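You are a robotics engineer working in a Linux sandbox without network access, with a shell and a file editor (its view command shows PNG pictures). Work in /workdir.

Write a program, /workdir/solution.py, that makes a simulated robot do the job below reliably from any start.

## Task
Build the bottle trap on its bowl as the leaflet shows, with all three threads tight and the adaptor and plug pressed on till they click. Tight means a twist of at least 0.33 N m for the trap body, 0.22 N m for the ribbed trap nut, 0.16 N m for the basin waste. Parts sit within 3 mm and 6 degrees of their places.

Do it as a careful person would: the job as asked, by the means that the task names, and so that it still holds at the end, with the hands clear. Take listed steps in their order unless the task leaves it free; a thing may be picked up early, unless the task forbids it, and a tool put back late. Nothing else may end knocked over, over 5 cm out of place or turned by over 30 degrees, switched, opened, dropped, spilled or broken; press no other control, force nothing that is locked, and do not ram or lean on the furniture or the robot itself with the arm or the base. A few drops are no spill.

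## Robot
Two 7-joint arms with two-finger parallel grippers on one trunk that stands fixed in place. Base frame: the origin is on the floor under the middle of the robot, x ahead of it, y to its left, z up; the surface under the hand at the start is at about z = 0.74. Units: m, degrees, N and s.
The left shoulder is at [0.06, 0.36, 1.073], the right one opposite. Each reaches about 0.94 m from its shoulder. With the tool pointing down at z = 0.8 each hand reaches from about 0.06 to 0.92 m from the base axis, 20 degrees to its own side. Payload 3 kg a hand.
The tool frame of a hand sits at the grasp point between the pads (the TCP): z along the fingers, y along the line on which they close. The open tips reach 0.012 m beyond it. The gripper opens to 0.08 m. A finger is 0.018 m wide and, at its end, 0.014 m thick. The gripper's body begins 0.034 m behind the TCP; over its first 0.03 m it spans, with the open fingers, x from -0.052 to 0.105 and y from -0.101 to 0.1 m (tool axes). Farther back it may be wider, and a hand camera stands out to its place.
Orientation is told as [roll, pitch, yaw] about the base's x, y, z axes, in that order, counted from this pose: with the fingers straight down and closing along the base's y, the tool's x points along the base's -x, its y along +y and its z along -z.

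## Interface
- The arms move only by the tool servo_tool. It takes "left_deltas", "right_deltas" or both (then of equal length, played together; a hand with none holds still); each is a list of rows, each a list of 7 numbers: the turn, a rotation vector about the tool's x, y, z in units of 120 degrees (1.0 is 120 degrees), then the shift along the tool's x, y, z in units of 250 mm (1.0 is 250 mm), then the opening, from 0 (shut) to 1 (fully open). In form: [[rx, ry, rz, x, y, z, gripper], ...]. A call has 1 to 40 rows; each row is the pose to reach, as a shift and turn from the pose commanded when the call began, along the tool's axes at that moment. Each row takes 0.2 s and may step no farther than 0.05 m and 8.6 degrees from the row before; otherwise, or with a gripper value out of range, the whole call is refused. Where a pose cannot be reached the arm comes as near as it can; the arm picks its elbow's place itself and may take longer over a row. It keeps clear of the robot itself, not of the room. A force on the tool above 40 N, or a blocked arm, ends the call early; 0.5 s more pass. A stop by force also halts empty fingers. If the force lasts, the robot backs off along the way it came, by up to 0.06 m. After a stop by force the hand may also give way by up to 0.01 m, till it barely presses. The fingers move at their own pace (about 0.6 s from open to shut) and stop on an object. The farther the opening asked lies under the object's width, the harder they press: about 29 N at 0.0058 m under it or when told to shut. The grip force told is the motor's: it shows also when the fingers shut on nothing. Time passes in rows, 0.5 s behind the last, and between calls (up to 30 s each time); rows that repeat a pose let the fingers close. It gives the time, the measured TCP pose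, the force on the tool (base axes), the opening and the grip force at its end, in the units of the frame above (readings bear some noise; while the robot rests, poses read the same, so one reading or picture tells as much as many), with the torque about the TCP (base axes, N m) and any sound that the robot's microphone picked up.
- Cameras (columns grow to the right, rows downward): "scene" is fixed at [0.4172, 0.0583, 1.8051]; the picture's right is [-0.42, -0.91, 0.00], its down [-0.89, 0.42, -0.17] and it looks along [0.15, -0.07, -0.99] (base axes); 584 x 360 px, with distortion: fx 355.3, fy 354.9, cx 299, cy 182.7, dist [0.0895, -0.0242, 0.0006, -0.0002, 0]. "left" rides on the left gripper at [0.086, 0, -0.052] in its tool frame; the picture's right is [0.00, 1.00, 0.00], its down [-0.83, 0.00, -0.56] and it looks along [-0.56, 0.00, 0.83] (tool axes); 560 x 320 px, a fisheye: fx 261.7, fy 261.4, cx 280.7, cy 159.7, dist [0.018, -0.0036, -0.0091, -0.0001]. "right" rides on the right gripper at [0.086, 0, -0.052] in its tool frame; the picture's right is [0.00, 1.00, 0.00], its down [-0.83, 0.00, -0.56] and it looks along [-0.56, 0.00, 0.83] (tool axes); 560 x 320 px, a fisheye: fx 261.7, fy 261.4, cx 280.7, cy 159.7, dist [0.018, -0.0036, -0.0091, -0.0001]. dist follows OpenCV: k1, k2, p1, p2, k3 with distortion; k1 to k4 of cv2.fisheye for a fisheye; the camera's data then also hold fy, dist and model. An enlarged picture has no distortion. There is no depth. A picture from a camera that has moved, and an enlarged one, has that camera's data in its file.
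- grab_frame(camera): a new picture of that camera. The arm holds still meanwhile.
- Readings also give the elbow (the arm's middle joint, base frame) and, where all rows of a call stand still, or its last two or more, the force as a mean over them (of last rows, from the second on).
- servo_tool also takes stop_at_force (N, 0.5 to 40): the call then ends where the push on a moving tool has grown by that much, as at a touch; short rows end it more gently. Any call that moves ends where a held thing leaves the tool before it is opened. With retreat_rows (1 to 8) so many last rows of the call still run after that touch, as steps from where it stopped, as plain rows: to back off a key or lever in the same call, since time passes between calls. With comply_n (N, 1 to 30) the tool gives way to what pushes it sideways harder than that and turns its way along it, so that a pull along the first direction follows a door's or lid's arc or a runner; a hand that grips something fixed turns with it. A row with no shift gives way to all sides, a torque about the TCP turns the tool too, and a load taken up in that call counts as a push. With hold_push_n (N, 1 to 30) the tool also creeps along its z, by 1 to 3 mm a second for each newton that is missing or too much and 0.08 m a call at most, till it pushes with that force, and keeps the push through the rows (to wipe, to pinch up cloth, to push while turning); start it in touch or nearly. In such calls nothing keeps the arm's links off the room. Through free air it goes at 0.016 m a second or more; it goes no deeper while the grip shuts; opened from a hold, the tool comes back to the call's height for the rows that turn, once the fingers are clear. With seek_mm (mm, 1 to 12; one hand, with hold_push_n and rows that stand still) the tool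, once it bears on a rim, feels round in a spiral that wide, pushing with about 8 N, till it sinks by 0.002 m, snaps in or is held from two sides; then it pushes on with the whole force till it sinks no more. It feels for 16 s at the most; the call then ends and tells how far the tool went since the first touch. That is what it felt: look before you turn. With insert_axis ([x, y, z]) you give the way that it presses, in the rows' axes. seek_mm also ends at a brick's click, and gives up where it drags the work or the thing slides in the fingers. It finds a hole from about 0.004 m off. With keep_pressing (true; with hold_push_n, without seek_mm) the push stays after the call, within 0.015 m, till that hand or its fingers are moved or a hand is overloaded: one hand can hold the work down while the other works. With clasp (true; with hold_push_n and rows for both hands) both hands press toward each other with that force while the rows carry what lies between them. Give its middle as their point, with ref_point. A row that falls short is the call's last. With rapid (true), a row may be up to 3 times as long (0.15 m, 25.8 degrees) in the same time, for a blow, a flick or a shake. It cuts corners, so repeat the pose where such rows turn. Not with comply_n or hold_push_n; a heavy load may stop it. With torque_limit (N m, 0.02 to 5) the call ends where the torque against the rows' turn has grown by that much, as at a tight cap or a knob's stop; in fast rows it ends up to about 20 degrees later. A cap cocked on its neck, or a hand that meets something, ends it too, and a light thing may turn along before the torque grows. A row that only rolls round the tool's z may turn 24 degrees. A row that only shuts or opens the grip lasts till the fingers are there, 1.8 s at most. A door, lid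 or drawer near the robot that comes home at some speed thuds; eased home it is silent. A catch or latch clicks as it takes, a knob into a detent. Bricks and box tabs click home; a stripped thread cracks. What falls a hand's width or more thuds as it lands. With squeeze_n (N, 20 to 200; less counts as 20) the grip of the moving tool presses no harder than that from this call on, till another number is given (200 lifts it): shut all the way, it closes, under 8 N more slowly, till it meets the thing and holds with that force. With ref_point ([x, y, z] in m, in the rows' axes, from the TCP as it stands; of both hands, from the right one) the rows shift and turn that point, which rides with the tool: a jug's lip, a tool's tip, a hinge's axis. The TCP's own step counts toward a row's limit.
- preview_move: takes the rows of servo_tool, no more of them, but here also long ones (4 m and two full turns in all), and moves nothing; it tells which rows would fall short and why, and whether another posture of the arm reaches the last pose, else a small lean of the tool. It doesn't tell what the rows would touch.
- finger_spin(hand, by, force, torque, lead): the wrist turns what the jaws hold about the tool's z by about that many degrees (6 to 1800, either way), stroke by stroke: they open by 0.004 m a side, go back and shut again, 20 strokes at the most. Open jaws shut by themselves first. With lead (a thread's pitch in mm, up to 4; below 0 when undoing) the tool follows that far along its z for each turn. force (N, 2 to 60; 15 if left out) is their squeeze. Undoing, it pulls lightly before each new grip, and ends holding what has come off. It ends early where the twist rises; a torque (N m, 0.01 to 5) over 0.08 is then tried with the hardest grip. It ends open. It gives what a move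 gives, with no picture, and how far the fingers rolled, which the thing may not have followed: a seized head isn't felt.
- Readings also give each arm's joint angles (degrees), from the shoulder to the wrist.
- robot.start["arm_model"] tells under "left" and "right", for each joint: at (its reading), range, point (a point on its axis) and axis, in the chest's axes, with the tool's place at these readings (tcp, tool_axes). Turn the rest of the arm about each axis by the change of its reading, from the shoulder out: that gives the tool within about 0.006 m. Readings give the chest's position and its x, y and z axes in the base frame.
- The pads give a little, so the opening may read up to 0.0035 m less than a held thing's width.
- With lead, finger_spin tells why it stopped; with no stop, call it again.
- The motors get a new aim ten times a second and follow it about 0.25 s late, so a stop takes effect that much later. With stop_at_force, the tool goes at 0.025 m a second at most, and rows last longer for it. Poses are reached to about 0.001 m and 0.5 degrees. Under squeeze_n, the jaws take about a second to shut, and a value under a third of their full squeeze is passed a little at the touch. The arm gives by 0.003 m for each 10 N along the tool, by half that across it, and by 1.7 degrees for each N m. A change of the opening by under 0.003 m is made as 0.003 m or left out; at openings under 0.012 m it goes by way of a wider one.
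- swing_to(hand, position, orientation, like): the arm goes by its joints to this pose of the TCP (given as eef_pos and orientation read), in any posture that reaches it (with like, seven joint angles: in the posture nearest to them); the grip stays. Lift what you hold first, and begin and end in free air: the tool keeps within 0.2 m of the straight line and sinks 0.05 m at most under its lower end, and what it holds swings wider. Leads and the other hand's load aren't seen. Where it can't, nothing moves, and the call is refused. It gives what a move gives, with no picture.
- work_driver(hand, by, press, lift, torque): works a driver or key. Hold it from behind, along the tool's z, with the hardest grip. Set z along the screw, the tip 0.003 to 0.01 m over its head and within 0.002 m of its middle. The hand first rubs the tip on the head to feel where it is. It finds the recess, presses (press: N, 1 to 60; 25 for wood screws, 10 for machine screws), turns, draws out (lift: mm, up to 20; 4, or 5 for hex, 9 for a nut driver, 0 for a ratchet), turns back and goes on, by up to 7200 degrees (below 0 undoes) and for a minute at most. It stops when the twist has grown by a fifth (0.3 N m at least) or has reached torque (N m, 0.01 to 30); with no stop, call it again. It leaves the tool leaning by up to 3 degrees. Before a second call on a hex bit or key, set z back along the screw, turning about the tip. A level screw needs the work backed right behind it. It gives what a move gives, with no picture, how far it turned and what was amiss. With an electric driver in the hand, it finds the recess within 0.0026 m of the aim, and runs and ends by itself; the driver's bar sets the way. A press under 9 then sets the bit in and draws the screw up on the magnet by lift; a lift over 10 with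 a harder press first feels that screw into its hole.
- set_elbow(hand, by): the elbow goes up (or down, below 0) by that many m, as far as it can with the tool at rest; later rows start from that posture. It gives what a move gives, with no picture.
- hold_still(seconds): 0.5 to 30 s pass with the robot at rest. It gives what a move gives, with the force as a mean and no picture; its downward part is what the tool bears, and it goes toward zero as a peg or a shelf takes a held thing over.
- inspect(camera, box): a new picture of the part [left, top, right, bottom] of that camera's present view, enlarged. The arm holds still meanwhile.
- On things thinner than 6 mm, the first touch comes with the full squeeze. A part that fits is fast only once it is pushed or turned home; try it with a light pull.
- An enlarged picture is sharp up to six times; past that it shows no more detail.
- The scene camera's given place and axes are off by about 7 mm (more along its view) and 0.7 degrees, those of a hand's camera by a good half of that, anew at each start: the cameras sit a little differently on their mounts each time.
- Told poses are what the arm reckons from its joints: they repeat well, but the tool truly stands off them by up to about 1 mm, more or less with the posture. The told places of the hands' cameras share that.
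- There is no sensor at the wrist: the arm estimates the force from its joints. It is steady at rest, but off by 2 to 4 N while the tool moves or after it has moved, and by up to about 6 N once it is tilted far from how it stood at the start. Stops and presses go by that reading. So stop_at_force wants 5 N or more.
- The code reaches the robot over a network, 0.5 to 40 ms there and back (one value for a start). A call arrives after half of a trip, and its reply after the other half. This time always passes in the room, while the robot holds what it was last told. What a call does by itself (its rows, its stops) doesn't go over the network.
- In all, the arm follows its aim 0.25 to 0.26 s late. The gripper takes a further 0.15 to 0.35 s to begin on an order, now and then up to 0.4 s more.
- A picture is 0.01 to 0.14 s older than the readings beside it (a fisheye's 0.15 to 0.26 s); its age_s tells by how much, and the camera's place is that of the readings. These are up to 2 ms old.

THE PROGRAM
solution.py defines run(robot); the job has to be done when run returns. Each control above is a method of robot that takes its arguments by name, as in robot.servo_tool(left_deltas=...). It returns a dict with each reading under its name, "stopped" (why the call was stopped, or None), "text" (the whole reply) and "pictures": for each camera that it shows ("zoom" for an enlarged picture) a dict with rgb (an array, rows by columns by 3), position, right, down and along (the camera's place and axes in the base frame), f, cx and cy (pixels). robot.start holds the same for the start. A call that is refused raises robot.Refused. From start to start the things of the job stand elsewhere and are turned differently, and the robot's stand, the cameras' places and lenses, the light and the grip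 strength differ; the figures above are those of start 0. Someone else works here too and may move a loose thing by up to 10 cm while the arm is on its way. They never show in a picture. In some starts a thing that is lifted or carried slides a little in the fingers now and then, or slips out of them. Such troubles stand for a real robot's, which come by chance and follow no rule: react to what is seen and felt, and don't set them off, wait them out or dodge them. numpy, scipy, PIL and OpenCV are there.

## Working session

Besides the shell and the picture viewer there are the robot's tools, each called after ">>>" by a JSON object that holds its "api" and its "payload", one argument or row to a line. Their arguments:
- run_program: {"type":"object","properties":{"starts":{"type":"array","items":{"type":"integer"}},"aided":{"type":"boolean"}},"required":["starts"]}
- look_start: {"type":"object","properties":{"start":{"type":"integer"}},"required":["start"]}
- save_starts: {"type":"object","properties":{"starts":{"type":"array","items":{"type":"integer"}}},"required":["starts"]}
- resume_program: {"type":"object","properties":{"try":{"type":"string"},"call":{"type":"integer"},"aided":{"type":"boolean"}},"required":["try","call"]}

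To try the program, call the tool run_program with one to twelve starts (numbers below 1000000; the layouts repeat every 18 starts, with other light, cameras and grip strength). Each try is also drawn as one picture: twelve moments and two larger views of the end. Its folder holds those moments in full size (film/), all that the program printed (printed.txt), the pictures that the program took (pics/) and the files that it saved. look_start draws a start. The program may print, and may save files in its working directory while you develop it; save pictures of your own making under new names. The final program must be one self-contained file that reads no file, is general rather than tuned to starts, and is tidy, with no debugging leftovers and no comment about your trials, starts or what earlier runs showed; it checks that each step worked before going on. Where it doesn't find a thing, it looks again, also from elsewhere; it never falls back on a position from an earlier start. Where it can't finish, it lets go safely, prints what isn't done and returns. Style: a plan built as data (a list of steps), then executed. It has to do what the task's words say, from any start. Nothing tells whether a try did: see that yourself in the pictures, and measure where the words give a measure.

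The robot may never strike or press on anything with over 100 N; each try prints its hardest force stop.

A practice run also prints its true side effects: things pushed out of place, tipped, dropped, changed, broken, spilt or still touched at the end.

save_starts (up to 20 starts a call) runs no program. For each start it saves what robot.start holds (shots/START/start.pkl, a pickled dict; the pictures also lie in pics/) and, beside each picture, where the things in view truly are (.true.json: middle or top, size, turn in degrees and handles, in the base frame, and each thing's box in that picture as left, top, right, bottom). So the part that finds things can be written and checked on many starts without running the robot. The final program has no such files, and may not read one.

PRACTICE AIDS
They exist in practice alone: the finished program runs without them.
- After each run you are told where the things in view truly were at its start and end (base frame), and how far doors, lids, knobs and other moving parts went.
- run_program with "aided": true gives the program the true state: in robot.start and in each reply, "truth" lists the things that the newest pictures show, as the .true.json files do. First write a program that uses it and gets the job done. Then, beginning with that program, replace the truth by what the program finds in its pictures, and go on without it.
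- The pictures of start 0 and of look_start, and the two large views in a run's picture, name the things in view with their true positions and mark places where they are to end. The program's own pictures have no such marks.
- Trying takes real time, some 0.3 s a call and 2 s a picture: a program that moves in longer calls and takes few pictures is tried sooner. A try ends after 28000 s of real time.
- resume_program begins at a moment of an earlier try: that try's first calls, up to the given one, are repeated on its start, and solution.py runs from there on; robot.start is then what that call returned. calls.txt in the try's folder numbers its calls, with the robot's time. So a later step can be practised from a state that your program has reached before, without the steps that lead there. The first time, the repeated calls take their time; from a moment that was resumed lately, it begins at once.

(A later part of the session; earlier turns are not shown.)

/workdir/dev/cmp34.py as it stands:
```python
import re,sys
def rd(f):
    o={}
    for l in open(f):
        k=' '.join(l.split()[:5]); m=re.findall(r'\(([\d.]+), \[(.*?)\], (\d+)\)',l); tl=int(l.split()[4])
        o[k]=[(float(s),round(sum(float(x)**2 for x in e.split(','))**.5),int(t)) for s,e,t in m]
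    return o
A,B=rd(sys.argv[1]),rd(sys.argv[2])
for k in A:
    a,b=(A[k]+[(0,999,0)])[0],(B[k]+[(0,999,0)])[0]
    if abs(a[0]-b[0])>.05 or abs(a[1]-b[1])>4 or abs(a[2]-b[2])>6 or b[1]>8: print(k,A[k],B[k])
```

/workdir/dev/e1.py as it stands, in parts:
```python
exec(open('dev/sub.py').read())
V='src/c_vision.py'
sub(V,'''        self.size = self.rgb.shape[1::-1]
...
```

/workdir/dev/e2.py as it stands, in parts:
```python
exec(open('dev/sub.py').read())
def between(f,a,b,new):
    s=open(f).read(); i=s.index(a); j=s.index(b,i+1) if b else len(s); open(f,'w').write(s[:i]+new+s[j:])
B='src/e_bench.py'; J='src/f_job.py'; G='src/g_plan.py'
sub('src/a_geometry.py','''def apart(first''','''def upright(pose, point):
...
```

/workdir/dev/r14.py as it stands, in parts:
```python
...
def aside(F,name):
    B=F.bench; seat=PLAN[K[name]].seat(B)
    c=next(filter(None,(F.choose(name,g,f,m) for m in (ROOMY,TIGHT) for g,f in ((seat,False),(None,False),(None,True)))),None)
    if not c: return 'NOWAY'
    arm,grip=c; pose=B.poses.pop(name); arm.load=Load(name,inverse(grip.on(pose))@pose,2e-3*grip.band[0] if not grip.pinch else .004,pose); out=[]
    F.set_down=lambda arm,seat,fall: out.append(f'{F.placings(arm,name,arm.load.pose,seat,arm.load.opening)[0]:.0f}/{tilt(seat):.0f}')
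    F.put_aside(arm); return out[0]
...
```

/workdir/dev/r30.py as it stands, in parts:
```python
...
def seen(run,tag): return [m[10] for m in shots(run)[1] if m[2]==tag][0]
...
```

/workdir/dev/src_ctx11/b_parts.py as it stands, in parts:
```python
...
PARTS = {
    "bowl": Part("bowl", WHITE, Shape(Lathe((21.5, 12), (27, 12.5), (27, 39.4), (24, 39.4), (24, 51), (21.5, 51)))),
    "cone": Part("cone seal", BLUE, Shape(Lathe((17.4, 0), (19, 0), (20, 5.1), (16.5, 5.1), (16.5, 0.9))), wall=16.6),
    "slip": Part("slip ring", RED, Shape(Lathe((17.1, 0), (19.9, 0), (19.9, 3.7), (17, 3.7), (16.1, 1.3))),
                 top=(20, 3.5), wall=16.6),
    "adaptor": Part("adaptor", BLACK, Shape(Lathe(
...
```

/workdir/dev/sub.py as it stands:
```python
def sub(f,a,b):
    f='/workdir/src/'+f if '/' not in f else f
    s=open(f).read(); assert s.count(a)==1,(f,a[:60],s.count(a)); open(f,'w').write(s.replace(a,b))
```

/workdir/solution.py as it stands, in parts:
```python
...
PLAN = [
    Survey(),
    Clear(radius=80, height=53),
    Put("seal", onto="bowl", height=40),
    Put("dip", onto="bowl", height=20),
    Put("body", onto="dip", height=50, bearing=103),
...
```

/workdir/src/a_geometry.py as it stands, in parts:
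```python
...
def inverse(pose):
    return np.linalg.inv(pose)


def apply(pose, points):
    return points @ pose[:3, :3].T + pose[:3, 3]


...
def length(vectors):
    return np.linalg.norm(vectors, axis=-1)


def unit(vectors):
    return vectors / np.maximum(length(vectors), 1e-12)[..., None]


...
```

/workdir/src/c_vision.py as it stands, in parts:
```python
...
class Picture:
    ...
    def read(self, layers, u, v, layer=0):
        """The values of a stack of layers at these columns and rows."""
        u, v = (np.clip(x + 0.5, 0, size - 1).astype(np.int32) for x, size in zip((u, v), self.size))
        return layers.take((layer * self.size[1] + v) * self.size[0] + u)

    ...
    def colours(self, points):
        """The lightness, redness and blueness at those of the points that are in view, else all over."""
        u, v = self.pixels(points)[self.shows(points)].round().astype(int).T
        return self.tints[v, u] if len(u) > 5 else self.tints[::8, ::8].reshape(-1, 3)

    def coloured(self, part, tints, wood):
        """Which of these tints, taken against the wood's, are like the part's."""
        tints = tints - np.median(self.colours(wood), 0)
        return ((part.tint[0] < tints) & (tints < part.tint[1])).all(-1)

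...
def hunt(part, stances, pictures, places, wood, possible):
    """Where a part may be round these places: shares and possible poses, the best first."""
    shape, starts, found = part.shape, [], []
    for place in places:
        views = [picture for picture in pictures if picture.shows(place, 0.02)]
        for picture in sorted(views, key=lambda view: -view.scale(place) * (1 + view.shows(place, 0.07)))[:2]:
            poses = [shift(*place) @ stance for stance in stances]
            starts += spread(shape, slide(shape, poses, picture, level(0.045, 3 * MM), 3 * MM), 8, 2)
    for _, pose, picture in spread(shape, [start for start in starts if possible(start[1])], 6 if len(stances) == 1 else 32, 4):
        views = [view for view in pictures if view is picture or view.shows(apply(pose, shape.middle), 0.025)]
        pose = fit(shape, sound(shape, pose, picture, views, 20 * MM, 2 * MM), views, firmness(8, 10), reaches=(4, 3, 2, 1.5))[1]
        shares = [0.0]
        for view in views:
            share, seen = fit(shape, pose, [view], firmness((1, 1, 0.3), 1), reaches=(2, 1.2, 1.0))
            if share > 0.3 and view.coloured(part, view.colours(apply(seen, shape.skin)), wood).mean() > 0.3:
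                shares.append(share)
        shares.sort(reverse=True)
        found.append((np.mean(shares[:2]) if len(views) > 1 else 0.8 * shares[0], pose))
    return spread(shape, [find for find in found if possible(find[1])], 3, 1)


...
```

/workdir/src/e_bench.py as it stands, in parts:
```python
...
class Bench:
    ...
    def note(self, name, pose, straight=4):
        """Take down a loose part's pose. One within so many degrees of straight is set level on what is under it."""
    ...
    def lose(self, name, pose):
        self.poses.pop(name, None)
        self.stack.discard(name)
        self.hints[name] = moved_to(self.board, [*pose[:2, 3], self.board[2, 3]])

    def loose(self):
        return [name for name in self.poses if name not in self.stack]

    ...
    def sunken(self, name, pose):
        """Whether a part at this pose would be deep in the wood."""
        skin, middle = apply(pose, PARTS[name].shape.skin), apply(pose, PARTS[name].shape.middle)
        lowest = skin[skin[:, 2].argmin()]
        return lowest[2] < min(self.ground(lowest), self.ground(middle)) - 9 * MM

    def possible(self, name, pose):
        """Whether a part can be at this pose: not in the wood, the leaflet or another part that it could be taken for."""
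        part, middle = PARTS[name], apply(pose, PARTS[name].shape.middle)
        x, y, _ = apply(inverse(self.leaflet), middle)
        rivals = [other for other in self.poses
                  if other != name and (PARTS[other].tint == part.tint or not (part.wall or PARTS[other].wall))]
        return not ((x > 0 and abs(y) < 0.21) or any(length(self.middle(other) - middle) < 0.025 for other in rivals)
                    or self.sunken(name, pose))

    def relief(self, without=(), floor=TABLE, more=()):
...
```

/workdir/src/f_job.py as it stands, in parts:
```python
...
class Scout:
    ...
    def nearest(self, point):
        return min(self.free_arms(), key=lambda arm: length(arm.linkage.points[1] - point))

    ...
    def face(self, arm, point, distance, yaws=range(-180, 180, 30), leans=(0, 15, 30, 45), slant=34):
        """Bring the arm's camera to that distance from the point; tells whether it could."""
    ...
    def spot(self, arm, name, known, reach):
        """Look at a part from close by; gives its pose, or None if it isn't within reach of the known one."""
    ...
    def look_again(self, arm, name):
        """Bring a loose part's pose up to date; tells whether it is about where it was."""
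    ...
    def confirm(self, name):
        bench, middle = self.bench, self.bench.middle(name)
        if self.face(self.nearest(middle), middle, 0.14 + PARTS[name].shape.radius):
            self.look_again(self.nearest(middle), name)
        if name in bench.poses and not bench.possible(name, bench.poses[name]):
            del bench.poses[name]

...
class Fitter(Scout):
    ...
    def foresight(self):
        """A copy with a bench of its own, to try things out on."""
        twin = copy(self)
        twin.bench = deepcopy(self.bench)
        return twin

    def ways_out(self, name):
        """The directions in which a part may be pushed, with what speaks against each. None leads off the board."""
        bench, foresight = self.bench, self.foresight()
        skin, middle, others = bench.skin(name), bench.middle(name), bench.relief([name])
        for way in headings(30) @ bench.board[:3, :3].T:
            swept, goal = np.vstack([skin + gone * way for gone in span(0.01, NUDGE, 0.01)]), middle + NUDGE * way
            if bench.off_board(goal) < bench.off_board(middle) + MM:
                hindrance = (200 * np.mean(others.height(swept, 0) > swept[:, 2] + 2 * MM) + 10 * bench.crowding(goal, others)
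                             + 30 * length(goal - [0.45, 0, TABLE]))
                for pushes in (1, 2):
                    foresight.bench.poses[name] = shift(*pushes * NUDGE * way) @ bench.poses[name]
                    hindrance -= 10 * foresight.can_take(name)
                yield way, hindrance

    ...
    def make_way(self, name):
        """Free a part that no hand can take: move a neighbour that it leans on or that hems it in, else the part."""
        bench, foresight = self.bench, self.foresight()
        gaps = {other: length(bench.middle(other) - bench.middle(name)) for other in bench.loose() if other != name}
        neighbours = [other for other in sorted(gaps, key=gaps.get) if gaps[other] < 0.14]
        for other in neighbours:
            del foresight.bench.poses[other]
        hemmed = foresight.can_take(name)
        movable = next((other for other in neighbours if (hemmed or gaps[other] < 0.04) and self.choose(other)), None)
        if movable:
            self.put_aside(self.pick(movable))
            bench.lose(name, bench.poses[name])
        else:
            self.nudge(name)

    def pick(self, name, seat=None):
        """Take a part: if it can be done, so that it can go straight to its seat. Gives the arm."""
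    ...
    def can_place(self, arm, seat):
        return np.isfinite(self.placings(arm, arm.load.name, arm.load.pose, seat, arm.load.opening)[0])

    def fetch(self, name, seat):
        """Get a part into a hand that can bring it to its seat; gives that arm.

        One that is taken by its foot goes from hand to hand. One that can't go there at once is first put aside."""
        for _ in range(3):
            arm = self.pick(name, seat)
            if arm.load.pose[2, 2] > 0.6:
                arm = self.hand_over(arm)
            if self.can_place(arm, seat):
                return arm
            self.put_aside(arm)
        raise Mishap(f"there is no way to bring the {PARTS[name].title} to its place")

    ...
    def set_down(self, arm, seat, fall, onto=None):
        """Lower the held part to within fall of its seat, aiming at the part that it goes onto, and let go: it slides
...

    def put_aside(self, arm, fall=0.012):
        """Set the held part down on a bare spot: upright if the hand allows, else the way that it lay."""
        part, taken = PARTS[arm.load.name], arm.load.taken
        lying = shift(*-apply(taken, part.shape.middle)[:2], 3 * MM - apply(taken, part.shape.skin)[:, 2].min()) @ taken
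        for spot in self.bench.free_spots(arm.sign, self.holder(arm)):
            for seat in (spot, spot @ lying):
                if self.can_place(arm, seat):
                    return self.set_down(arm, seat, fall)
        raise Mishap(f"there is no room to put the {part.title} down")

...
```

```bash
cd /workdir && mkdir -p dev/src_ctx12 && cp src/*.py dev/src_ctx12/ && python3 - <<'P'
exec(open('dev/sub.py').read())
sub('f_job.py','''    def put_aside(self, arm, fall=0.012):
        """Set the held part down on a bare spot: upright if the hand allows, else the way that it lay."""''',
'''    def put_aside(self, arm, fall=0.012, shun=np.zeros(3)):
        """Set the held part down on a bare spot, well off the point to shun: upright if the hand allows,
        else the way that it lay."""''')
sub('f_job.py','''                if self.can_place(arm, seat):
                    return self.set_down(arm, seat, fall)''','''                if length(spot[:3, 3] - shun) > 0.14 and self.can_place(arm, seat):
                    return self.set_down(arm, seat, fall)''')
sub('f_job.py','''        bench, foresight = self.bench, self.foresight()
        gaps = {other: length(bench.middle(other) - bench.middle(name)) for other in bench.loose() if other != name}''',
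'''        bench, foresight, pose, middle = self.bench, self.foresight(), self.bench.poses[name], self.bench.middle(name)
        gaps = {other: length(bench.middle(other) - middle) for other in bench.loose() if other != name}''')
sub('f_job.py','''            self.put_aside(self.pick(movable))
            bench.lose(name, bench.poses[name])''','''            self.put_aside(self.pick(movable), shun=middle)
            bench.lose(name, pose)''')
sub('f_job.py','''        bench, middle = self.bench, self.bench.middle(name)
        if self.face(self.nearest(middle), middle, 0.14 + PARTS[name].shape.radius):
            self.look_again(self.nearest(middle), name)
        if name in bench.poses and not bench.possible(name, bench.poses[name]):
            del bench.poses[name]''','''        """Take a closer look at a doubtful find, and forget it unless that bears it out."""
        bench, middle = self.bench, self.bench.middle(name)
        if self.face(self.nearest(middle), middle, 0.14 + PARTS[name].shape.radius):
            pose = self.spot(self.nearest(middle), name, bench.poses.pop(name), 0.012)
            if pose is not None and bench.possible(name, pose):
                bench.note(name, pose)''')
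sub('e_bench.py','''        """Whether a part can be at this pose: not in the wood, the leaflet or another part that it could be taken for."""
        part, middle = PARTS[name], apply(pose, PARTS[name].shape.middle)
        x, y, _ = apply(inverse(self.leaflet), middle)
        rivals = [other for other in self.poses
                  if other != name and (PARTS[other].tint == part.tint or not (part.wall or PARTS[other].wall))]
        return not ((x > 0 and abs(y) < 0.21) or any(length(self.middle(other) - middle) < 0.025 for other in rivals)
                    or self.sunken(name, pose))''','''        """Whether a part can be at this pose: not in the wood, the leaflet or another part that it could be taken for.
        One that was lost may have knocked a loose one aside."""
        part, middle = PARTS[name], apply(pose, PARTS[name].shape.middle)
        x, y, _ = apply(inverse(self.leaflet), middle)
        rivals = {other: 0.012 if name in self.hints and other not in self.stack else 0.025 for other in self.poses
                  if other != name and (PARTS[other].tint == part.tint or not (part.wall or PARTS[other].wall))}
        return not ((x > 0 and abs(y) < 0.21) or self.sunken(name, pose)
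                    or any(length(self.middle(other) - middle) < room for other, room in rivals.items()))''')
sub('c_vision.py','''    """Where a part may be round these places: shares and possible poses, the best first."""''',
'''    """Where a part may be round these places: shares and possible poses, the best first.
    A ring that is seen edge on counts for less, since any two lines look like it."""''')
sub('c_vision.py','''            if share > 0.3 and view.coloured(part, view.colours(apply(seen, shape.skin)), wood).mean() > 0.3:
                shares.append(share)''','''            facing = abs(unit((seen - view.pose)[:3, 3]) @ seen[:3, 2]) if part.wall else 1
            if share > 0.3 and view.coloured(part, view.colours(apply(seen, shape.skin)), wood).mean() > 0.22:
                shares.append(share * min(1, 3 * facing))''')
P
./build.sh tail; cat dev/st.py; cat dev/tail.py
```

```text
1989 solution.py
exec(open('/workdir/dev/replay.py').read())
class Fake:
    def __init__(s, start): s.start = start
def load(run, k):
    S=pickle.load(open(f'/workdir/runs/{run}/state{k}.pkl','rb')); n=int(run.split('start')[1])
    start=pickle.load(open(f'/workdir/shots/{n%18}/start.pkl','rb')); start['arm_model']=S['start']['arm_model']
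    F=Fitter(Fake(start)); F.bench.__dict__.update(S['bench']); return F, S
def plot(B, out, extra=()):
    R=B.relief().heights; im=cv2.applyColorMap(np.uint8(np.clip((R-.73)/.2,0,1)*255),cv2.COLORMAP_TURBO)
    for pts in extra:
        i,j=B.relief().cells(pts); im[i,j]=255
    im=cv2.resize(im[50:450,150:750][::-1,::-1],None,fx=2,fy=2,interpolation=cv2.INTER_NEAREST)
    for n in B.poses:
        x,y,_=B.middle(n); cv2.putText(im,n,(int((0.6-y)*1000),int((1.0-x)*1000)),0,.5,(255,255,255),1)
    cv2.imwrite(out,im)
# ---------------------------------------------------------------- development only
import json, pickle, time, traceback
np.set_printoptions(suppress=True, linewidth=200, precision=1)
CFG = json.load(open('/workdir/dev/cfg.json'))
TRUE = dict(bowl='trap bowl', seal='bowl seal', dip='dip tube', body='trap body', pipe='inlet pipe', cone='cone seal', slip='slip ring', nut='ribbed trap nut', adaptor='waste adaptor', waste='basin waste', plug='click plug')
DEV = dict(calls=0, truth={}, clock=0, t0=time.time(), pics=0, shots=[])
LOG = None
def log(*a):
    global LOG
    LOG = LOG or open('log.txt', 'w'); print(f"[{DEV['calls']} {DEV['clock']:.0f}s]", *a, file=LOG, flush=True)
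def versus(name, pose):
    t = DEV['truth'].get(TRUE[name])
    if t is None: return f"at {apply(pose, PARTS[name].shape.middle) * 1e3} tilt {tilt(pose):.0f}"
    mid = apply(pose, PARTS[name].shape.middle + [0.014 * (name == 'body'), 0, 0])
    return f"err {(mid - t['centre']) * 1e3} tilt {tilt(pose):.0f}/{t['tilt']} true {np.array(t['centre']) * 1e3} yaw {t['yaw']} ft {t['foot_top_z']}"
_call = Arm.call
def call(self, control, **k):
    DEV['calls'] += 1
    try: r = _call(self, control, **k)
    except Mishap as m:
        DEV['calls'] -= 1; log('REFUSED', m); raise
    DEV['clock'] = r.get('clock', DEV['clock'])
    for t in r.get('truth', []): DEV['truth'][t['name']] = t
    x = ' | '.join(l for l in r['text'].split('\n') if not l.startswith(('left_', 'right_', 'clock', 'chest', 'left joints', 'right joints')))
    x = x.replace("the force on the tool changed by as much as was asked; the commanded pose now lies on the row's line, as far along as the tool got", 'TOUCH')
    s = self.side
    if control not in ('inspect', 'grab_frame'):
        log(f"  . {s[0]} {control[:5]}{len(k.get(s + '_deltas', []))} {self.pose[:3, 3] * 1e3} {np.array(r[s + '_orientation'])} w{self.width * 1e3:.1f} g{r[s + '_gripper_force']:.0f} F{np.array(r[s + '_contact_force'])} Tz{self.twist:.2f} q6 {np.degrees(self.joints[5]):.0f} q7 {np.degrees(self.joints[6]):.0f} {x[:260]}")
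    if control in ('inspect', 'grab_frame') and CFG.get('keep'):
        d = dict(list(r['pictures'].values())[0]); d['rgb'] = cv2.imencode('.png', d['rgb'])[1]
        DEV['shots'].append((DEV['calls'], s, d, self.camera.error.copy(), r.get('truth')))
    return r
Arm.call = call
_match = match
def match(shape, guesses, picture, covers, reach, doubt):
    share, pose = _match(shape, guesses, picture, covers, reach, doubt)
    name = next(n for n, p in PARTS.items() if p.shape is shape)
    DEV['pics'] += 1; tag = f"ov{DEV['pics']:03d}_{name}"
    log(f"{tag} share {share:.2f} moved {(pose - guesses[0])[:3, 3] * 1e3} {versus(name, pose)}")
    im = np.ascontiguousarray(picture.rgb[..., ::-1]); pts, _, _, hit = picture.pairs(shape, pose, covers, 0.5 * MM)
    for u, h in zip(picture.pixels(pts), hit): cv2.circle(im, tuple(np.round(u * 8).astype(int).tolist()), 9, (0, 255, 0) if h else (255, 0, 255), -1, cv2.LINE_AA, 3)
    cv2.putText(im, f"{tag} {share:.2f}", (5, 22), 0, 0.7, (0, 255, 255), 2); cv2.imwrite(tag + '.jpg', im)
    if CFG.get('keep'):
        names = {id(p.shape): n for n, p in PARTS.items()}
        DEV['shots'].append((DEV['calls'], 'match', tag, picture.told, picture.camera.error.copy(), guesses[:1], [(names.get(id(c)) or round(c.solids[0].low[1] * 2e3), p) for c, p in covers], len(guesses), len(reach), share, pose, DEV['truth'].get(TRUE[name])))
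    return share, pose
_hunt = hunt
def hunt(part, stances, *a):
    t = time.process_time(); found = _hunt(part, stances, *a); share, pose = (found + [(0, None)])[0]; name = next(n for n, p in PARTS.items() if p is part)
    log(f"hunt {name} x{len(stances)} {share:.2f} {time.process_time() - t:.0f}s", '' if pose is None else versus(name, pose), [round(f[0], 2) for f in found[1:3]])
    return found
_cal = Scout.calibrate
def cal(self, arm):
    _cal(self, arm); log('calibrated', arm.side, arm.camera.error * [1e3, 1e3, 1e3, 57.3, 57.3, 57.3], versus('bowl', self.bench.board), 'leaflet', self.bench.leaflet[:3, 3] * 1e3, (DEV['truth'].get('bottle trap leaflet') or {}).get('centre'))
Scout.calibrate = cal
_choose = Fitter.choose
def choose(self, name, seat=None, flipping=False, margin=ROOMY):
    c = _choose(self, name, seat, flipping, margin); log('choose', name, 'seat' * (seat is not None), 'flip' * flipping, 'tight' * (margin < ROOMY), c and (c[0].side, c[1].lean, c[1].pinch, c[1].across.round(2).tolist())); return c
Fitter.choose = choose
class Stop(Exception): pass
def wrap(cls):
    do = cls.do
    def run_step(self, fitter):
        k = PLAN.index(self)
        if DEV.pop('restore', None):
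            fitter.bench.__dict__.update(STATE['bench'])
            for arm, (error, aim, opening) in zip(fitter.arms, STATE['arms']): arm.camera.error = error
            exec(CFG.get('patch', ''), globals(), dict(fitter=fitter, bench=fitter.bench, step=self))
        if str(self) == CFG.get('stop'): raise Stop
        number = k + DEV.get('first', 0)
        log(f"=== {number} {self} (try {fitter.setbacks}) real {time.time() - DEV['t0']:.0f}s cpu {time.process_time():.0f}s")
        if not fitter.setbacks:
            start = fitter.arms[0].robot.start
            pickle.dump(dict(step=number, calls=DEV['calls'], truth=DEV['truth'], bench=fitter.bench.__dict__, arms=[(a.camera.error, a.aim, a.opening) for a in fitter.arms],
                             start=dict(arm_model=start['arm_model'], pictures={s: {**start['pictures'][s], 'rgb': np.broadcast_to(np.uint8(0), (320, 560, 1))} for s in ('left', 'right')})), open(f'state{number}.pkl', 'wb'))
        try:
            if self.name in CFG.get('aside', []) and not fitter.setbacks:
                log('ASIDE', self.name); fitter.put_aside(fitter.pick(self.name))
            if CFG.get('prove'): fitter.bench.toppled.add('pipe')
            do(self, fitter)
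        except Mishap as m:
            log('MISHAP', m); DEV['mishaps'] = DEV.get('mishaps', 0) + 1
            if DEV['mishaps'] >= CFG.get('mishaps', 99): print('MISHAP', self, m); raise Stop
            raise
        if self.name: log('done:', versus(self.name, fitter.bench.poses[self.name]))
    cls.do = run_step
PUTS = {s.name: s for s in PLAN if isinstance(s, Put)}
@dataclass(frozen=True)
class Toss:
    part: str
    turn: int
    name = None
    def __str__(self): return f"toss {self.part} {self.turn}"
    def do(self, fitter):
        bench, step, name = fitter.bench, PUTS[self.part], self.part
        seat = bench.seat('bowl', step.height) @ turn('z', step.bearing)
        if name in DEV.setdefault('gone', set()): return
        if self not in DEV.setdefault('tossed', set()) and fitter.setbacks < 3:
            arm = fitter.fetch(name, seat); rows = []
            goal = raised(fitter.placings(arm, name, arm.load.pose, seat, arm.load.opening)[1], 0.06)
            fitter.park(fitter.other(arm)); arm.glide = lambda r: rows.extend(r) or True
            try: fitter.cruise(arm, goal)
            finally: del arm.glide
            far = [k for k, r in enumerate(rows) if k > 1 and length(((r @ arm.load.pose) - bench.board)[:2, 3]) > 0.075] or [2]
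            k = DEV['rng'].choice(far); load = arm.load
            if k > 2: arm.follow(rows[:k - 2])
            arm.opening, arm.load = min(0.08, arm.width + 0.025), None
            arm.follow(rows[k - 2:k + 2]); DEV['tossed'].add(self); DEV['since'] = DEV['calls']
            log('TOSSED', name, (rows[k] @ load.pose)[:3, 3] * 1e3)
            raise Drop(name, arm.pose @ load.pose)
        if fitter.setbacks > 3 or (fitter.setbacks > 2 and name not in bench.poses and DEV['calls'] - DEV.get('since', 0) > 90):
            DEV['gone'].add(name); log('GAVE UP', name, DEV['truth'].get(TRUE[name])); return
        arm = fitter.fetch(name, seat); fitter.put_aside(arm); fitter.look_again(arm, name)
        log('RECOVERED', name, 'tries', fitter.setbacks, 'calls', DEV['calls'] - DEV.get('since', 0))
for cls in (Survey, Clear, Put, Prove, Screw, Press, Toss): wrap(cls)
_run = run
def run(robot):
    global STATE, print
    if CFG.get('drops'):
        seed = int(abs(robot.start['arm_model']['left']['at'][0]) * 1e4 + robot.start['pictures']['scene']['position'][0] * 1e5)
        DEV['rng'] = np.random.default_rng(seed); names = list(np.random.default_rng(seed + 1).permutation(CFG['drops']))
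        PLAN[:] = [Survey()] + [Toss(str(n), k) for k, n in enumerate(names)]; print = lambda *a, **k: __import__("builtins").print(*a, **k) if k else None
    if robot.start['clock'] > 5:
        CFG.update(CFG['resume'][min(CFG['resume'], key=lambda k: abs(float(k) - robot.start['clock']))])
        STATE = pickle.load(open('/workdir/runs/' + CFG['state'], 'rb')); del PLAN[:STATE['step']]
        robot.start.update(STATE['start']); DEV.update(restore=True, first=STATE['step'], calls=STATE['calls'], truth=STATE['truth'])
    for t in robot.start.get('truth', []): DEV['truth'][t['name']] = t
    try: _run(robot)
    except Stop: print('stopped early')
    except Exception: log(traceback.format_exc()); print(traceback.format_exc()[-900:])
    log(f"END real {time.time() - DEV['t0']:.0f}s cpu {time.process_time():.0f}s")
    if CFG.get('keep'): pickle.dump(DEV['shots'], open('shots.pkl', 'wb'))
```

```bash
cd /workdir && (python3 dev/r34.py 0 > /tmp/h0.txt 2>&1 & python3 dev/r34.py 1 > /tmp/h1.txt 2>&1; wait); sort /tmp/h0.txt /tmp/h1.txt > /tmp/hD.txt; wc -l /tmp/hD.txt /tmp/hB.txt; python3 dev/cmp34.py /tmp/hB.txt /tmp/hD.txt
```

```text
   97 /tmp/hD.txt
   97 /tmp/hB.txt
  194 total
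044_start252 78 seal tilt 39 [(0.29, 12, 74), (0.21, 109, 22)] [(0.29, 12, 74), (0.21, 109, 22), (0.17, 108, 3)]
050_start330 184 body tilt 91 [(0.0, 1160, 92), (0.0, 1147, 92)] [(0.2, 1109, 90), (0.0, 1160, 92), (0.0, 1147, 92)]
053_start336 414 adaptor tilt 80 [(0.26, 1075, 105), (0.21, 891, 81)] [(0.26, 1075, 105), (0.21, 891, 81), (0.0, 922, 81)]
053_start338 264 cone tilt 67 [(0.67, 1, 68), (0.0, 36, 26)] [(0.44, 1, 68), (0.0, 36, 26), (0.0, 257, 15)]
053_start338 453 body tilt 91 [(0.0, 1227, 22), (0.0, 1206, 156)] [(0.0, 1227, 22), (0.0, 1206, 156), (0.0, 1267, 108)]
053_start342 134 plug tilt 55 [] []
053_start347 275 seal tilt 39 [(0.42, 31, 93), (0.4, 50, 94)] [(0.46, 99, 21), (0.19, 10, 11), (0.01, 50, 86)]
```

```bash
cd /workdir && cat src/a_geometry.py src/b_parts.py && sed -n 1,120p src/c_vision.py
```

```text
from collections import Counter
from contextlib import suppress
from copy import copy, deepcopy
from dataclasses import dataclass, replace
from functools import lru_cache, partial

import cv2
import numpy as np
from scipy.optimize import least_squares
from scipy.spatial.transform import Rotation

# ---------------------------------------------------------------- poses (4 x 4, metres)

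MM = 0.001
UP, LEVEL = np.array([0.0, 0.0, 1.0]), np.array([1.0, 1.0, 0.0])


def shift(*offset):
    pose = np.eye(4)
    pose[:3, 3] = offset
    return pose


def turn(axis, degrees):
    pose = np.eye(4)
    pose[:3, :3] = Rotation.from_euler(axis, degrees, degrees=True).as_matrix()
    return pose


DOWN = turn("y", 180)


def twist(six):
    """The pose made of a shift and a rotation vector."""
    pose = shift(*six[:3])
    pose[:3, :3] = Rotation.from_rotvec(six[3:]).as_matrix()
    return pose


def untwist(pose):
    return np.r_[pose[:3, 3], Rotation.from_matrix(pose[:3, :3]).as_rotvec()]


def inverse(pose):
    return np.linalg.inv(pose)


def apply(pose, points):
    return points @ pose[:3, :3].T + pose[:3, 3]


def moved_to(pose, position):
    pose = pose.copy()
    pose[:3, 3] = position
    return pose


def raised(pose, height):
    return shift(0, 0, height) @ pose


def aligned(pose, target):
    """The pose moved onto the target's axis and foot with the least turn."""
    swing = Rotation.align_vectors([target[:3, 2]], [pose[:3, 2]])[0].as_rotvec()
    return moved_to(twist([0, 0, 0, *swing]) @ pose, target[:3, 3])


def upright(pose, point):
    """The pose set straight up about a point of its own."""
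    straight = aligned(pose, np.eye(4))
    return moved_to(straight, apply(pose, point) - apply(straight, point))


def about(point, motion):
    """The motion carried out about a point instead of the origin."""
    return shift(*point) @ motion @ shift(*-point)


def apart(first, second):
    """The distance and the degrees between two poses."""
    change = untwist(inverse(first) @ second)
    return length(change[:3]), np.degrees(length(change[3:]))


def near(first, second, distance, degrees):
    return all(np.less(apart(first, second), (distance, degrees)))


def between(first, second, share):
    return first @ twist(share * untwist(inverse(first) @ second))


def length(vectors):
    return np.linalg.norm(vectors, axis=-1)


def unit(vectors):
    return vectors / np.maximum(length(vectors), 1e-12)[..., None]


def tilt(pose):
    """Degrees between a pose's z axis and the vertical."""
    return np.degrees(np.arccos(np.clip(pose[2, 2], -1, 1)))


def lattice(*axes):
    return np.stack(np.meshgrid(*axes, indexing="ij"), -1).reshape(-1, len(axes))


def span(start, end, step):
    """Evenly spread values or points from start to end, no farther apart than step."""
    return np.linspace(start, end, 1 + int(np.ceil(np.linalg.norm(np.subtract(end, start)) / step)))


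# ---------------------------------------------------------------- shapes (given in mm)

class Lathe:
    """A solid of revolution, from the corners (radius, height) of its cross-section."""
    GRAIN = 0.1 * MM

    def __init__(self, *section, place=np.eye(4)):
        self.section, self.place = np.array(section) * MM, place
        self.sides = list(zip(self.section, np.roll(self.section, -1, 0)))
        cut = np.zeros((1000, 400), np.uint8)
        cv2.fillPoly(cut, [np.int32(np.round(self.section / self.GRAIN)) + (0, 20)], 1)
        self.core = cv2.erode(cut, np.ones((5, 5))) > 0
        rings = np.vstack([span(a, b, 3 * MM) for a, b in self.sides])
        self.skin = apply(place, np.vstack([self.circle(r, z)[0] for r, z in rings]))
        self.rims = [self.circle(r, z) for r, z in self.section if r > 0]

    @staticmethod
    def circle(radius, height):
        count = 1 + int(2 * np.pi * radius / (2.5 * MM))
        angle = 2 * np.pi * np.arange(count) / count
        cos, sin = np.cos(angle), np.sin(angle)
        return np.c_[radius * cos, radius * sin, np.full(count, height)], np.c_[-sin, cos, 0 * cos]

    def contains(self, points):
        x, y, z = (apply(inverse(self.place), points) / self.GRAIN).T
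        return self.core[np.clip(z + 20.5, 0, 999).astype(int), np.minimum(np.hypot(x, y) + 0.5, 399).astype(int)].T

    def lines(self, eye):
        """Points and directions of the rims and of the outline as seen from eye."""
        x, y, z = apply(inverse(self.place), eye)
        lines = list(self.rims)
        for (r0, z0), (r1, z1) in self.sides:
            if z1 - z0 > 3 * MM:
                cosine = (r0 + (z - z0) * (r1 - r0) / (z1 - z0)) / max(np.hypot(x, y), MM)
                for angle in np.arctan2(y, x) + np.arccos([cosine] if abs(cosine) < 1 else []) * [[1], [-1]]:
                    for cos, sin in zip(np.cos(angle), np.sin(angle)):
                        lines.append(segment([r0 * cos, r0 * sin, z0], [r1 * cos, r1 * sin, z1], 2 * MM))
        points, directions = map(np.vstack, zip(*lines))
        return apply(self.place, points), directions @ self.place[:3, :3].T


class Box:
    """A block between two corners."""

    def __init__(self, low, high, place=np.eye(4), grain=3):
        self.low, self.high, self.place = np.array(low) * MM, np.array(high) * MM, place
        corners = lattice(*zip(self.low, self.high))
        step = max(3 * MM, length(self.high - self.low) / 60)
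        edges = [segment(a, b, step) for a in corners for b in corners if (b > a).sum() == (b != a).sum() == 1]
        self.edges = [np.vstack(part) for part in zip(*edges)]
        points = lattice(*(span(a, b, grain * MM) for a, b in zip(self.low, self.high)))
        self.skin = apply(place, points[((points == self.low) | (points == self.high)).any(1)])

    def contains(self, points):
        points = apply(inverse(self.place), points)
        return ((points > self.low + 0.2 * MM) & (points < self.high - 0.2 * MM)).all(-1)

    def lines(self, eye):
        return apply(self.place, self.edges[0]), self.edges[1] @ self.place[:3, :3].T


def segment(start, end, step):
    points = span(start, end, step)
    return (points[1:] + points[:-1]) / 2, unit(np.diff(points, axis=0))


class Shape:
    """A rigid thing made of solids. Its origin is the middle of its foot."""
    RAY = np.cumsum(np.geomspace(0.4, 4.5, 64)) * MM

    def __init__(self, *solids):
        self.solids = solids
        self.skin = np.vstack([solid.skin for solid in solids])
        self.height = solids[0].skin[:, 2].max()
        self.middle = UP * self.height / 2
        self.flip = about(self.middle, DOWN)
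        self.radius = length(self.skin - self.middle).max()
        self.round = len(solids) == 1
        self.sketches = {}

    def resting(self, leaning):
        """Poses on a level surface through the origin: each stable one, and with leaning also slanted ones."""
        radii, heights = self.solids[0].section.T

        def stance(slant):
            return np.max(radii * np.sin(np.radians(slant)) - (heights - self.middle[2]) * np.cos(np.radians(slant)))

        slants = [0, 180] + [a for a in range(1, 180) if stance(a - 1) > stance(a) <= stance(a + 1)] + leaning
        poses = []
        for slant in slants:
            rolls = [0] if self.round or slant in (0, 180) else [-80, 80]
            for bearing in range(0, 360, 360 if self.round and slant in (0, 180) else 15):
                poses += [shift(0, 0, stance(slant)) @ turn("z", bearing) @ turn("y", slant) @ turn("z", roll)
                          @ shift(*-self.middle) for roll in rolls]
        return poses

    def hides(self, points, eye):
        """Which points this shape covers from eye."""
        rays = unit(eye - points)
        begin = np.maximum(((self.middle - points) * rays).sum(1) - self.radius, 0)
        probes = points[:, None] + rays[:, None] * (begin[:, None] + self.RAY)[..., None]
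        return np.any([solid.contains(probes).any(1) for solid in self.solids], axis=0)

    def edges(self, eye):
        points, directions = map(np.vstack, zip(*(solid.lines(eye) for solid in self.solids)))
        seen = ~self.hides(points, eye)
        return points[seen], directions[seen]

    def sketch(self, eye):
        """A thinned set of edges, shared between similar views."""
        x, y, z = eye - self.middle
        bearing = np.degrees(np.arctan2(y, x))
        key = (0 if self.round else 10 * round(bearing / 10), 4 * round(np.degrees(np.arctan2(np.hypot(x, y), z)) / 4),
               2 ** (round(2 * np.log2(length(eye - self.middle))) / 2))
        if key not in self.sketches:
            edges = self.edges(self.middle + (turn("z", key[0]) @ turn("y", key[1]))[:3, 2] * key[2])
            self.sketches[key] = [part[::1 + len(part) // 130] for part in edges]
        return [apply(turn("z", bearing if self.round else 0), part) for part in self.sketches[key]]
# ---------------------------------------------------------------- the kit

TABLE = 0.74
WHITE = (-0.45, -0.4, 0.04), (2, 0.06, 0.5)
GREY = (-1.4, -0.4, 0.06), (0.25, 0.06, 0.5)
BLACK = (-3, -0.4, -0.1), (-0.4, 0.15, 0.6)
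CHROME = (-0.9, -0.4, 0.05), (2, 0.06, 0.6)
BLUE = (-1.5, -1.5, 0.35), (1, -0.15, 2)
RED = (-1.5, 0.25, -0.4), (1, 2, 0.4)


@dataclass(frozen=True)
class Part:
    """tint bounds its lightness, redness and blueness against the board. top and foot are the bands
    (radius, height in mm) that the jaws take from either end; a ring is pinched at the radius wall.
    A part with no foot band looks the same either way up."""
    title: str
    tint: tuple
    shape: Shape
    top: tuple = None
    foot: tuple = None
    wall: float = None


PARTS = {
    "bowl": Part("bowl", WHITE, Shape(Lathe((21.5, 12), (27, 12.5), (27, 39.4), (24, 39.4), (24, 51), (21.5, 51)))),
    "cone": Part("cone seal", BLUE, Shape(Lathe((17.4, 0), (19, 0), (20, 5.1), (16.5, 5.1), (16.5, 0.9))), wall=16.6),
    "slip": Part("slip ring", RED, Shape(Lathe((17.1, 0), (19.9, 0), (19.9, 3.7), (17, 3.7), (16.1, 1.3))),
                 top=(20, 3.5), wall=16.6),
    "adaptor": Part("adaptor", BLACK, Shape(Lathe(
        (16.3, 0), (21, 0), (21, 21.5), (24.4, 21.5), (24.4, 35.1), (20, 35.1), (20, 21.7), (12.9, 21.7), (12.9, 18.1),
        (16.3, 18.1))), top=(24.4, 28), foot=(21, 6)),
    "seal": Part("bowl seal", BLACK, Shape(Lathe((24.3, 0.2), (28, 0.2), (28, 2.5), (24.3, 2.5))), wall=24.5),
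    "pipe": Part("inlet pipe", WHITE, Shape(Lathe((13.9, 0), (16.1, 0), (16.1, 87.1), (13.9, 87.1))), top=(16, 73)),
    "body": Part("trap body", WHITE, Shape(
        Lathe((25.5, 0), (28.4, 0), (28.4, 14.1), (27.6, 14.1), (27.6, 52), (20, 60), (20, 75.9), (17.3, 75.9),
              (17.3, 59.2), (25.5, 51)),
        Lathe((14, 22), (16.6, 22), (16.6, 42), (19.3, 42), (19.3, 56), (15.7, 56), (15.7, 44.3), (14, 44.3),
              place=shift(0, 0, 0.035) @ turn("y", 90))), top=(20, 70), foot=(28.4, 1)),
    "dip": Part("dip tube", GREY, Shape(Lathe(
        (10.6, 0), (13, 0), (13, 32), (23.5, 32), (23.5, 33.8), (16, 33.8), (16, 47.5), (12.5, 47.5), (12.5, 34.4),
        (10.6, 34.4))), top=(16, 46.5), foot=(13, 8)),
    "waste": Part("basin waste", CHROME, Shape(Lathe(
        (17.6, 0), (20.2, 0), (20.2, 45.7), (29.1, 45.7), (29.1, 47.1), (19, 47.1), (17.6, 44.1))),
        top=(29.1, 45), foot=(20.2, 8)),
    "nut": Part("trap nut", WHITE, Shape(Lathe(
        (20.9, 0), (24.5, 0), (24.5, 18.7), (16.2, 18.7), (16.2, 17), (20.9, 17))), top=(24.4, 15), foot=(24.4, 4)),
    "plug": Part("plug", CHROME, Shape(Lathe(
        (0, 0), (6.3, 0), (6.3, 23.8), (26, 23.8), (26, 30.9), (23.5, 33.5), (0, 33.5))), top=(26, 32), foot=(6.3, 8)),
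}

# The board's origin is the foot of its bowl. Each ring is laid out on a peg.
BOARD = Shape(Box((-183, -430, -12), (113, 430, 0)), Box((-183, 423, 0), (113, 430, 9)),
              Box((-183, -430, 0), (113, -423, 9)), Box((-50, 325, 0), (-10, 365, 27)))
PEGS = [Lathe((0, 0), (base, 0), (base, 9), (boss, 9), (boss, 12.4), (0, 12.4), place=shift(x * MM, y * MM, 0))
        for x, y, base, boss in ((-110, 250, 25.8, 22.4), (-110, -150, 17.8, 15), (60, 150, 17.8, 15))]
SOCKET = Lathe((27, 0), (36, 0), (36, 10), (27, 10))
LEAFLET = Box((-8, -218, 0), (8, 218, 315), place=turn("y", 30))
# ---------------------------------------------------------------- seeing

def gradient(layers, blur):
    """Each pixel's slope in whichever layer is the steepest there."""
    layers = cv2.GaussianBlur(layers, (0, 0), blur)
    slopes = np.stack([cv2.Sobel(layers, -1, 1, 0), cv2.Sobel(layers, -1, 0, 1)], -1)
    return np.take_along_axis(slopes, length(slopes).argmax(2)[..., None, None], 2)[:, :, 0]


class Picture:
    """A hand camera's picture, kept as distances to the nearest edge of each direction."""
    DIRECTIONS = 12

    def __init__(self, data, camera):
        self.camera, self.rgb = camera, data["rgb"]
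        self.told = np.eye(4)
        self.told[:3] = np.c_[data["right"], data["down"], data["along"], data["position"]]
        self.focus, self.centre, self.fisheye = float(data["f"]), (float(data["cx"]), float(data["cy"])), data.get("dist")
        self.size = self.rgb.shape[1::-1]
        self.tints = cv2.blur(np.log(self.rgb + np.float32(5)) @ np.float32([[0.33, 1, 0], [0.33, -1, -1], [0.33, 0, 1]]), (3, 3))
        light = np.sqrt(self.rgb + np.float32(10)) @ np.float32([[0.33, 0.6], [0.33, 0], [0.33, -0.6]])
        fine, broad = (gradient(light, blur * (1 if self.fisheye is None else 0.6)) for blur in (1.2, 3.5))
        floor = max(0.3, 3 * np.percentile(length(fine), 30))
        crisp = length(fine) - length(broad) > floor / 2
        dx, dy = np.moveaxis(np.int16(200 * fine), 2, 0).copy()
        self.edge = crisp & (cv2.Canny(dx, dy, 200 * floor, 320 * floor, L2gradient=True) > 0)
        self.direction = np.arctan2(dy, dx) / np.pi * self.DIRECTIONS
        self.distance = self.distances(self.edge)

    def distances(self, edge):
        layers, half = np.full((self.DIRECTIONS, *edge.shape), 255, np.uint8), self.DIRECTIONS / 2
        for k, layer in enumerate(layers):
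            alike = edge & (np.abs((self.direction - k + half) % self.DIRECTIONS - half) < 1.2)
            layer[1:-1, 1:-1] = 4 * np.minimum(cv2.distanceTransform(np.uint8(~alike), cv2.DIST_L2, 3), 63)[1:-1, 1:-1]
        return layers

    def only(self, part, wood):
        """The picture with just the edges that border on the part's colour."""
        picture, coloured = copy(self), np.uint8(self.coloured(part, self.tints, wood))
        picture.distance = self.distances(self.edge & (cv2.dilate(coloured, np.ones((7, 7))) > 0))
        return picture

    @property
    def pose(self):
        return self.told @ twist(self.camera.error)

    def project(self, points, offsets=None):
        """Columns and rows of these points; with offsets, one set for each."""
        pose = self.pose
        local = np.float32(pose[:3, :3].T @ (np.atleast_2d(points) - pose[:3, 3]).T)
        if offsets is not None:
            local = local[:, None] + np.float32(offsets @ pose[:3, :3]).T[..., None]
        if self.fisheye is None:
            gain = self.focus / np.maximum(local[2], MM)
        else:
            aside = np.hypot(local[0], local[1]) + 1e-9
            angle = np.arctan2(aside, local[2])
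            gain = self.focus * angle * np.polyval([*self.fisheye[::-1], 1], angle ** 2) / aside
        return local[0] * gain + self.centre[0], local[1] * gain + self.centre[1]

    def pixels(self, points):
        return np.stack(self.project(points), -1)

    def read(self, layers, u, v, layer=0):
        """The values of a stack of layers at these columns and rows."""
        u, v = (np.clip(x + 0.5, 0, size - 1).astype(np.int32) for x, size in zip((u, v), self.size))
        return layers.take((layer * self.size[1] + v) * self.size[0] + u)

    def shows(self, points, margin=0.0):
        pixels, margin = self.pixels(points), 2 + margin * self.scale(points)[..., None]
        return ((pixels > margin) & (pixels < np.subtract(self.size, 1) - margin)).all(-1)

    def scale(self, points):
        """Pixels to a metre at these points."""
        return self.focus / length(points - self.pose[:3, 3])

    def normals(self, points, directions):
        """The picture's directions across these edges, and the layers that hold such edges."""
        normals = unit(self.pixels(points + 0.2 * MM * directions) - self.pixels(points))[:, ::-1] * (1, -1)
        angles = np.arctan2(normals[:, 1], normals[:, 0])
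        return normals, np.int32(np.round(angles / np.pi * self.DIRECTIONS) % self.DIRECTIONS)

    def likeness(self, shape, pose, offsets, slack):
        """For each offset of the pose, the share of the shape's edges that the picture has too."""
        points, directions = shape.sketch(apply(inverse(pose), self.pose[:3, 3]))
        points, directions = apply(pose, points), directions @ pose[:3, :3].T
        gaps = self.read(self.distance, *self.project(points, offsets), self.normals(points, directions)[1])
        limit = min(250, int(4 + 4 * slack * self.scale(pose[:3, 3])))
        return 1 - np.minimum(gaps, limit).mean(1) / limit

    def colours(self, points):
        """The lightness, redness and blueness at those of the points that are in view, else all over."""
        u, v = self.pixels(points)[self.shows(points)].round().astype(int).T
        return self.tints[v, u] if len(u) > 5 else self.tints[::8, ::8].reshape(-1, 3)

    def coloured(self, part, tints, wood):
        """Which of these tints, taken against the wood's, are like the part's."""
        tints = tints - np.median(self.colours(wood), 0)
        return ((part.tint[0] < tints) & (tints < part.tint[1])).all(-1)

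    def pairs(self, shape, pose, covers, reach):
        """The shape's edge points in view, their normals, and the nearest edge pixel across each."""
        eye = self.pose[:3, 3]
        points, directions = shape.edges(apply(inverse(pose), eye))
        points, directions = apply(pose, points), directions @ pose[:3, :3].T
        seen = self.shows(points)
        for other, place in covers:
            seen[seen] = ~other.hides(apply(inverse(place), points[seen]), apply(inverse(place), eye))
        points, (normals, layers) = points[seen], self.normals(points[seen], directions[seen])
        steps = np.arange(0, 1.5 + reach * self.scale(pose[:3, 3]), 0.5)
        probes = np.round(self.pixels(points)[:, None] + normals[:, None] * np.c_[steps, -steps].reshape(-1, 1))
        hits = self.read(self.distance, probes[..., 0], probes[..., 1], layers[:, None]) == 0
        return points, normals, probes[np.arange(len(points)), hits.argmax(1)], hits.any(1)


@dataclass
class Camera:
    """How far a hand camera sits from its told place, as a twist in its own axes."""
    error: np.ndarray
```

```bash
cd /workdir && python3 - <<'P'
s=open('src/a_geometry.py').read()
if not s.startswith('"""'):
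    s='''"""Builds the bottle trap on its bowl.

The hand cameras find each part by fitting a model of its shape to the edges in their pictures. PLAN lists the
steps; each one checks its own result, and one that fails is tried again from what is then seen.
"""
'''+s
    open('src/a_geometry.py','w').write(s)
P
./build.sh && head -20 solution.py && grep -n "print(\|open(\|pickle\|truth" solution.py; awk 'length>130' solution.py | wc -l
```

```text
1860 solution.py
"""Builds the bottle trap on its bowl.

The hand cameras find each part by fitting a model of its shape to the edges in their pictures. PLAN lists the
steps; each one checks its own result, and one that fails is tried again from what is then seen.
"""
from collections import Counter
from contextlib import suppress
from copy import copy, deepcopy
from dataclasses import dataclass, replace
from functools import lru_cache, partial

import cv2
import numpy as np
from scipy.optimize import least_squares
from scipy.spatial.transform import Rotation

# ---------------------------------------------------------------- poses (4 x 4, metres)

MM = 0.001
UP, LEVEL = np.array([0.0, 0.0, 1.0]), np.array([1.0, 1.0, 0.0])
1783:                print(f"The {part.title} is tight at {borne:.2f} N m.")
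1850:            print(f"While trying to {step}: {mishap}.")
1858:        print(f"Not done: {step}.")
1860:        print("The bottle trap is built.")
4
```

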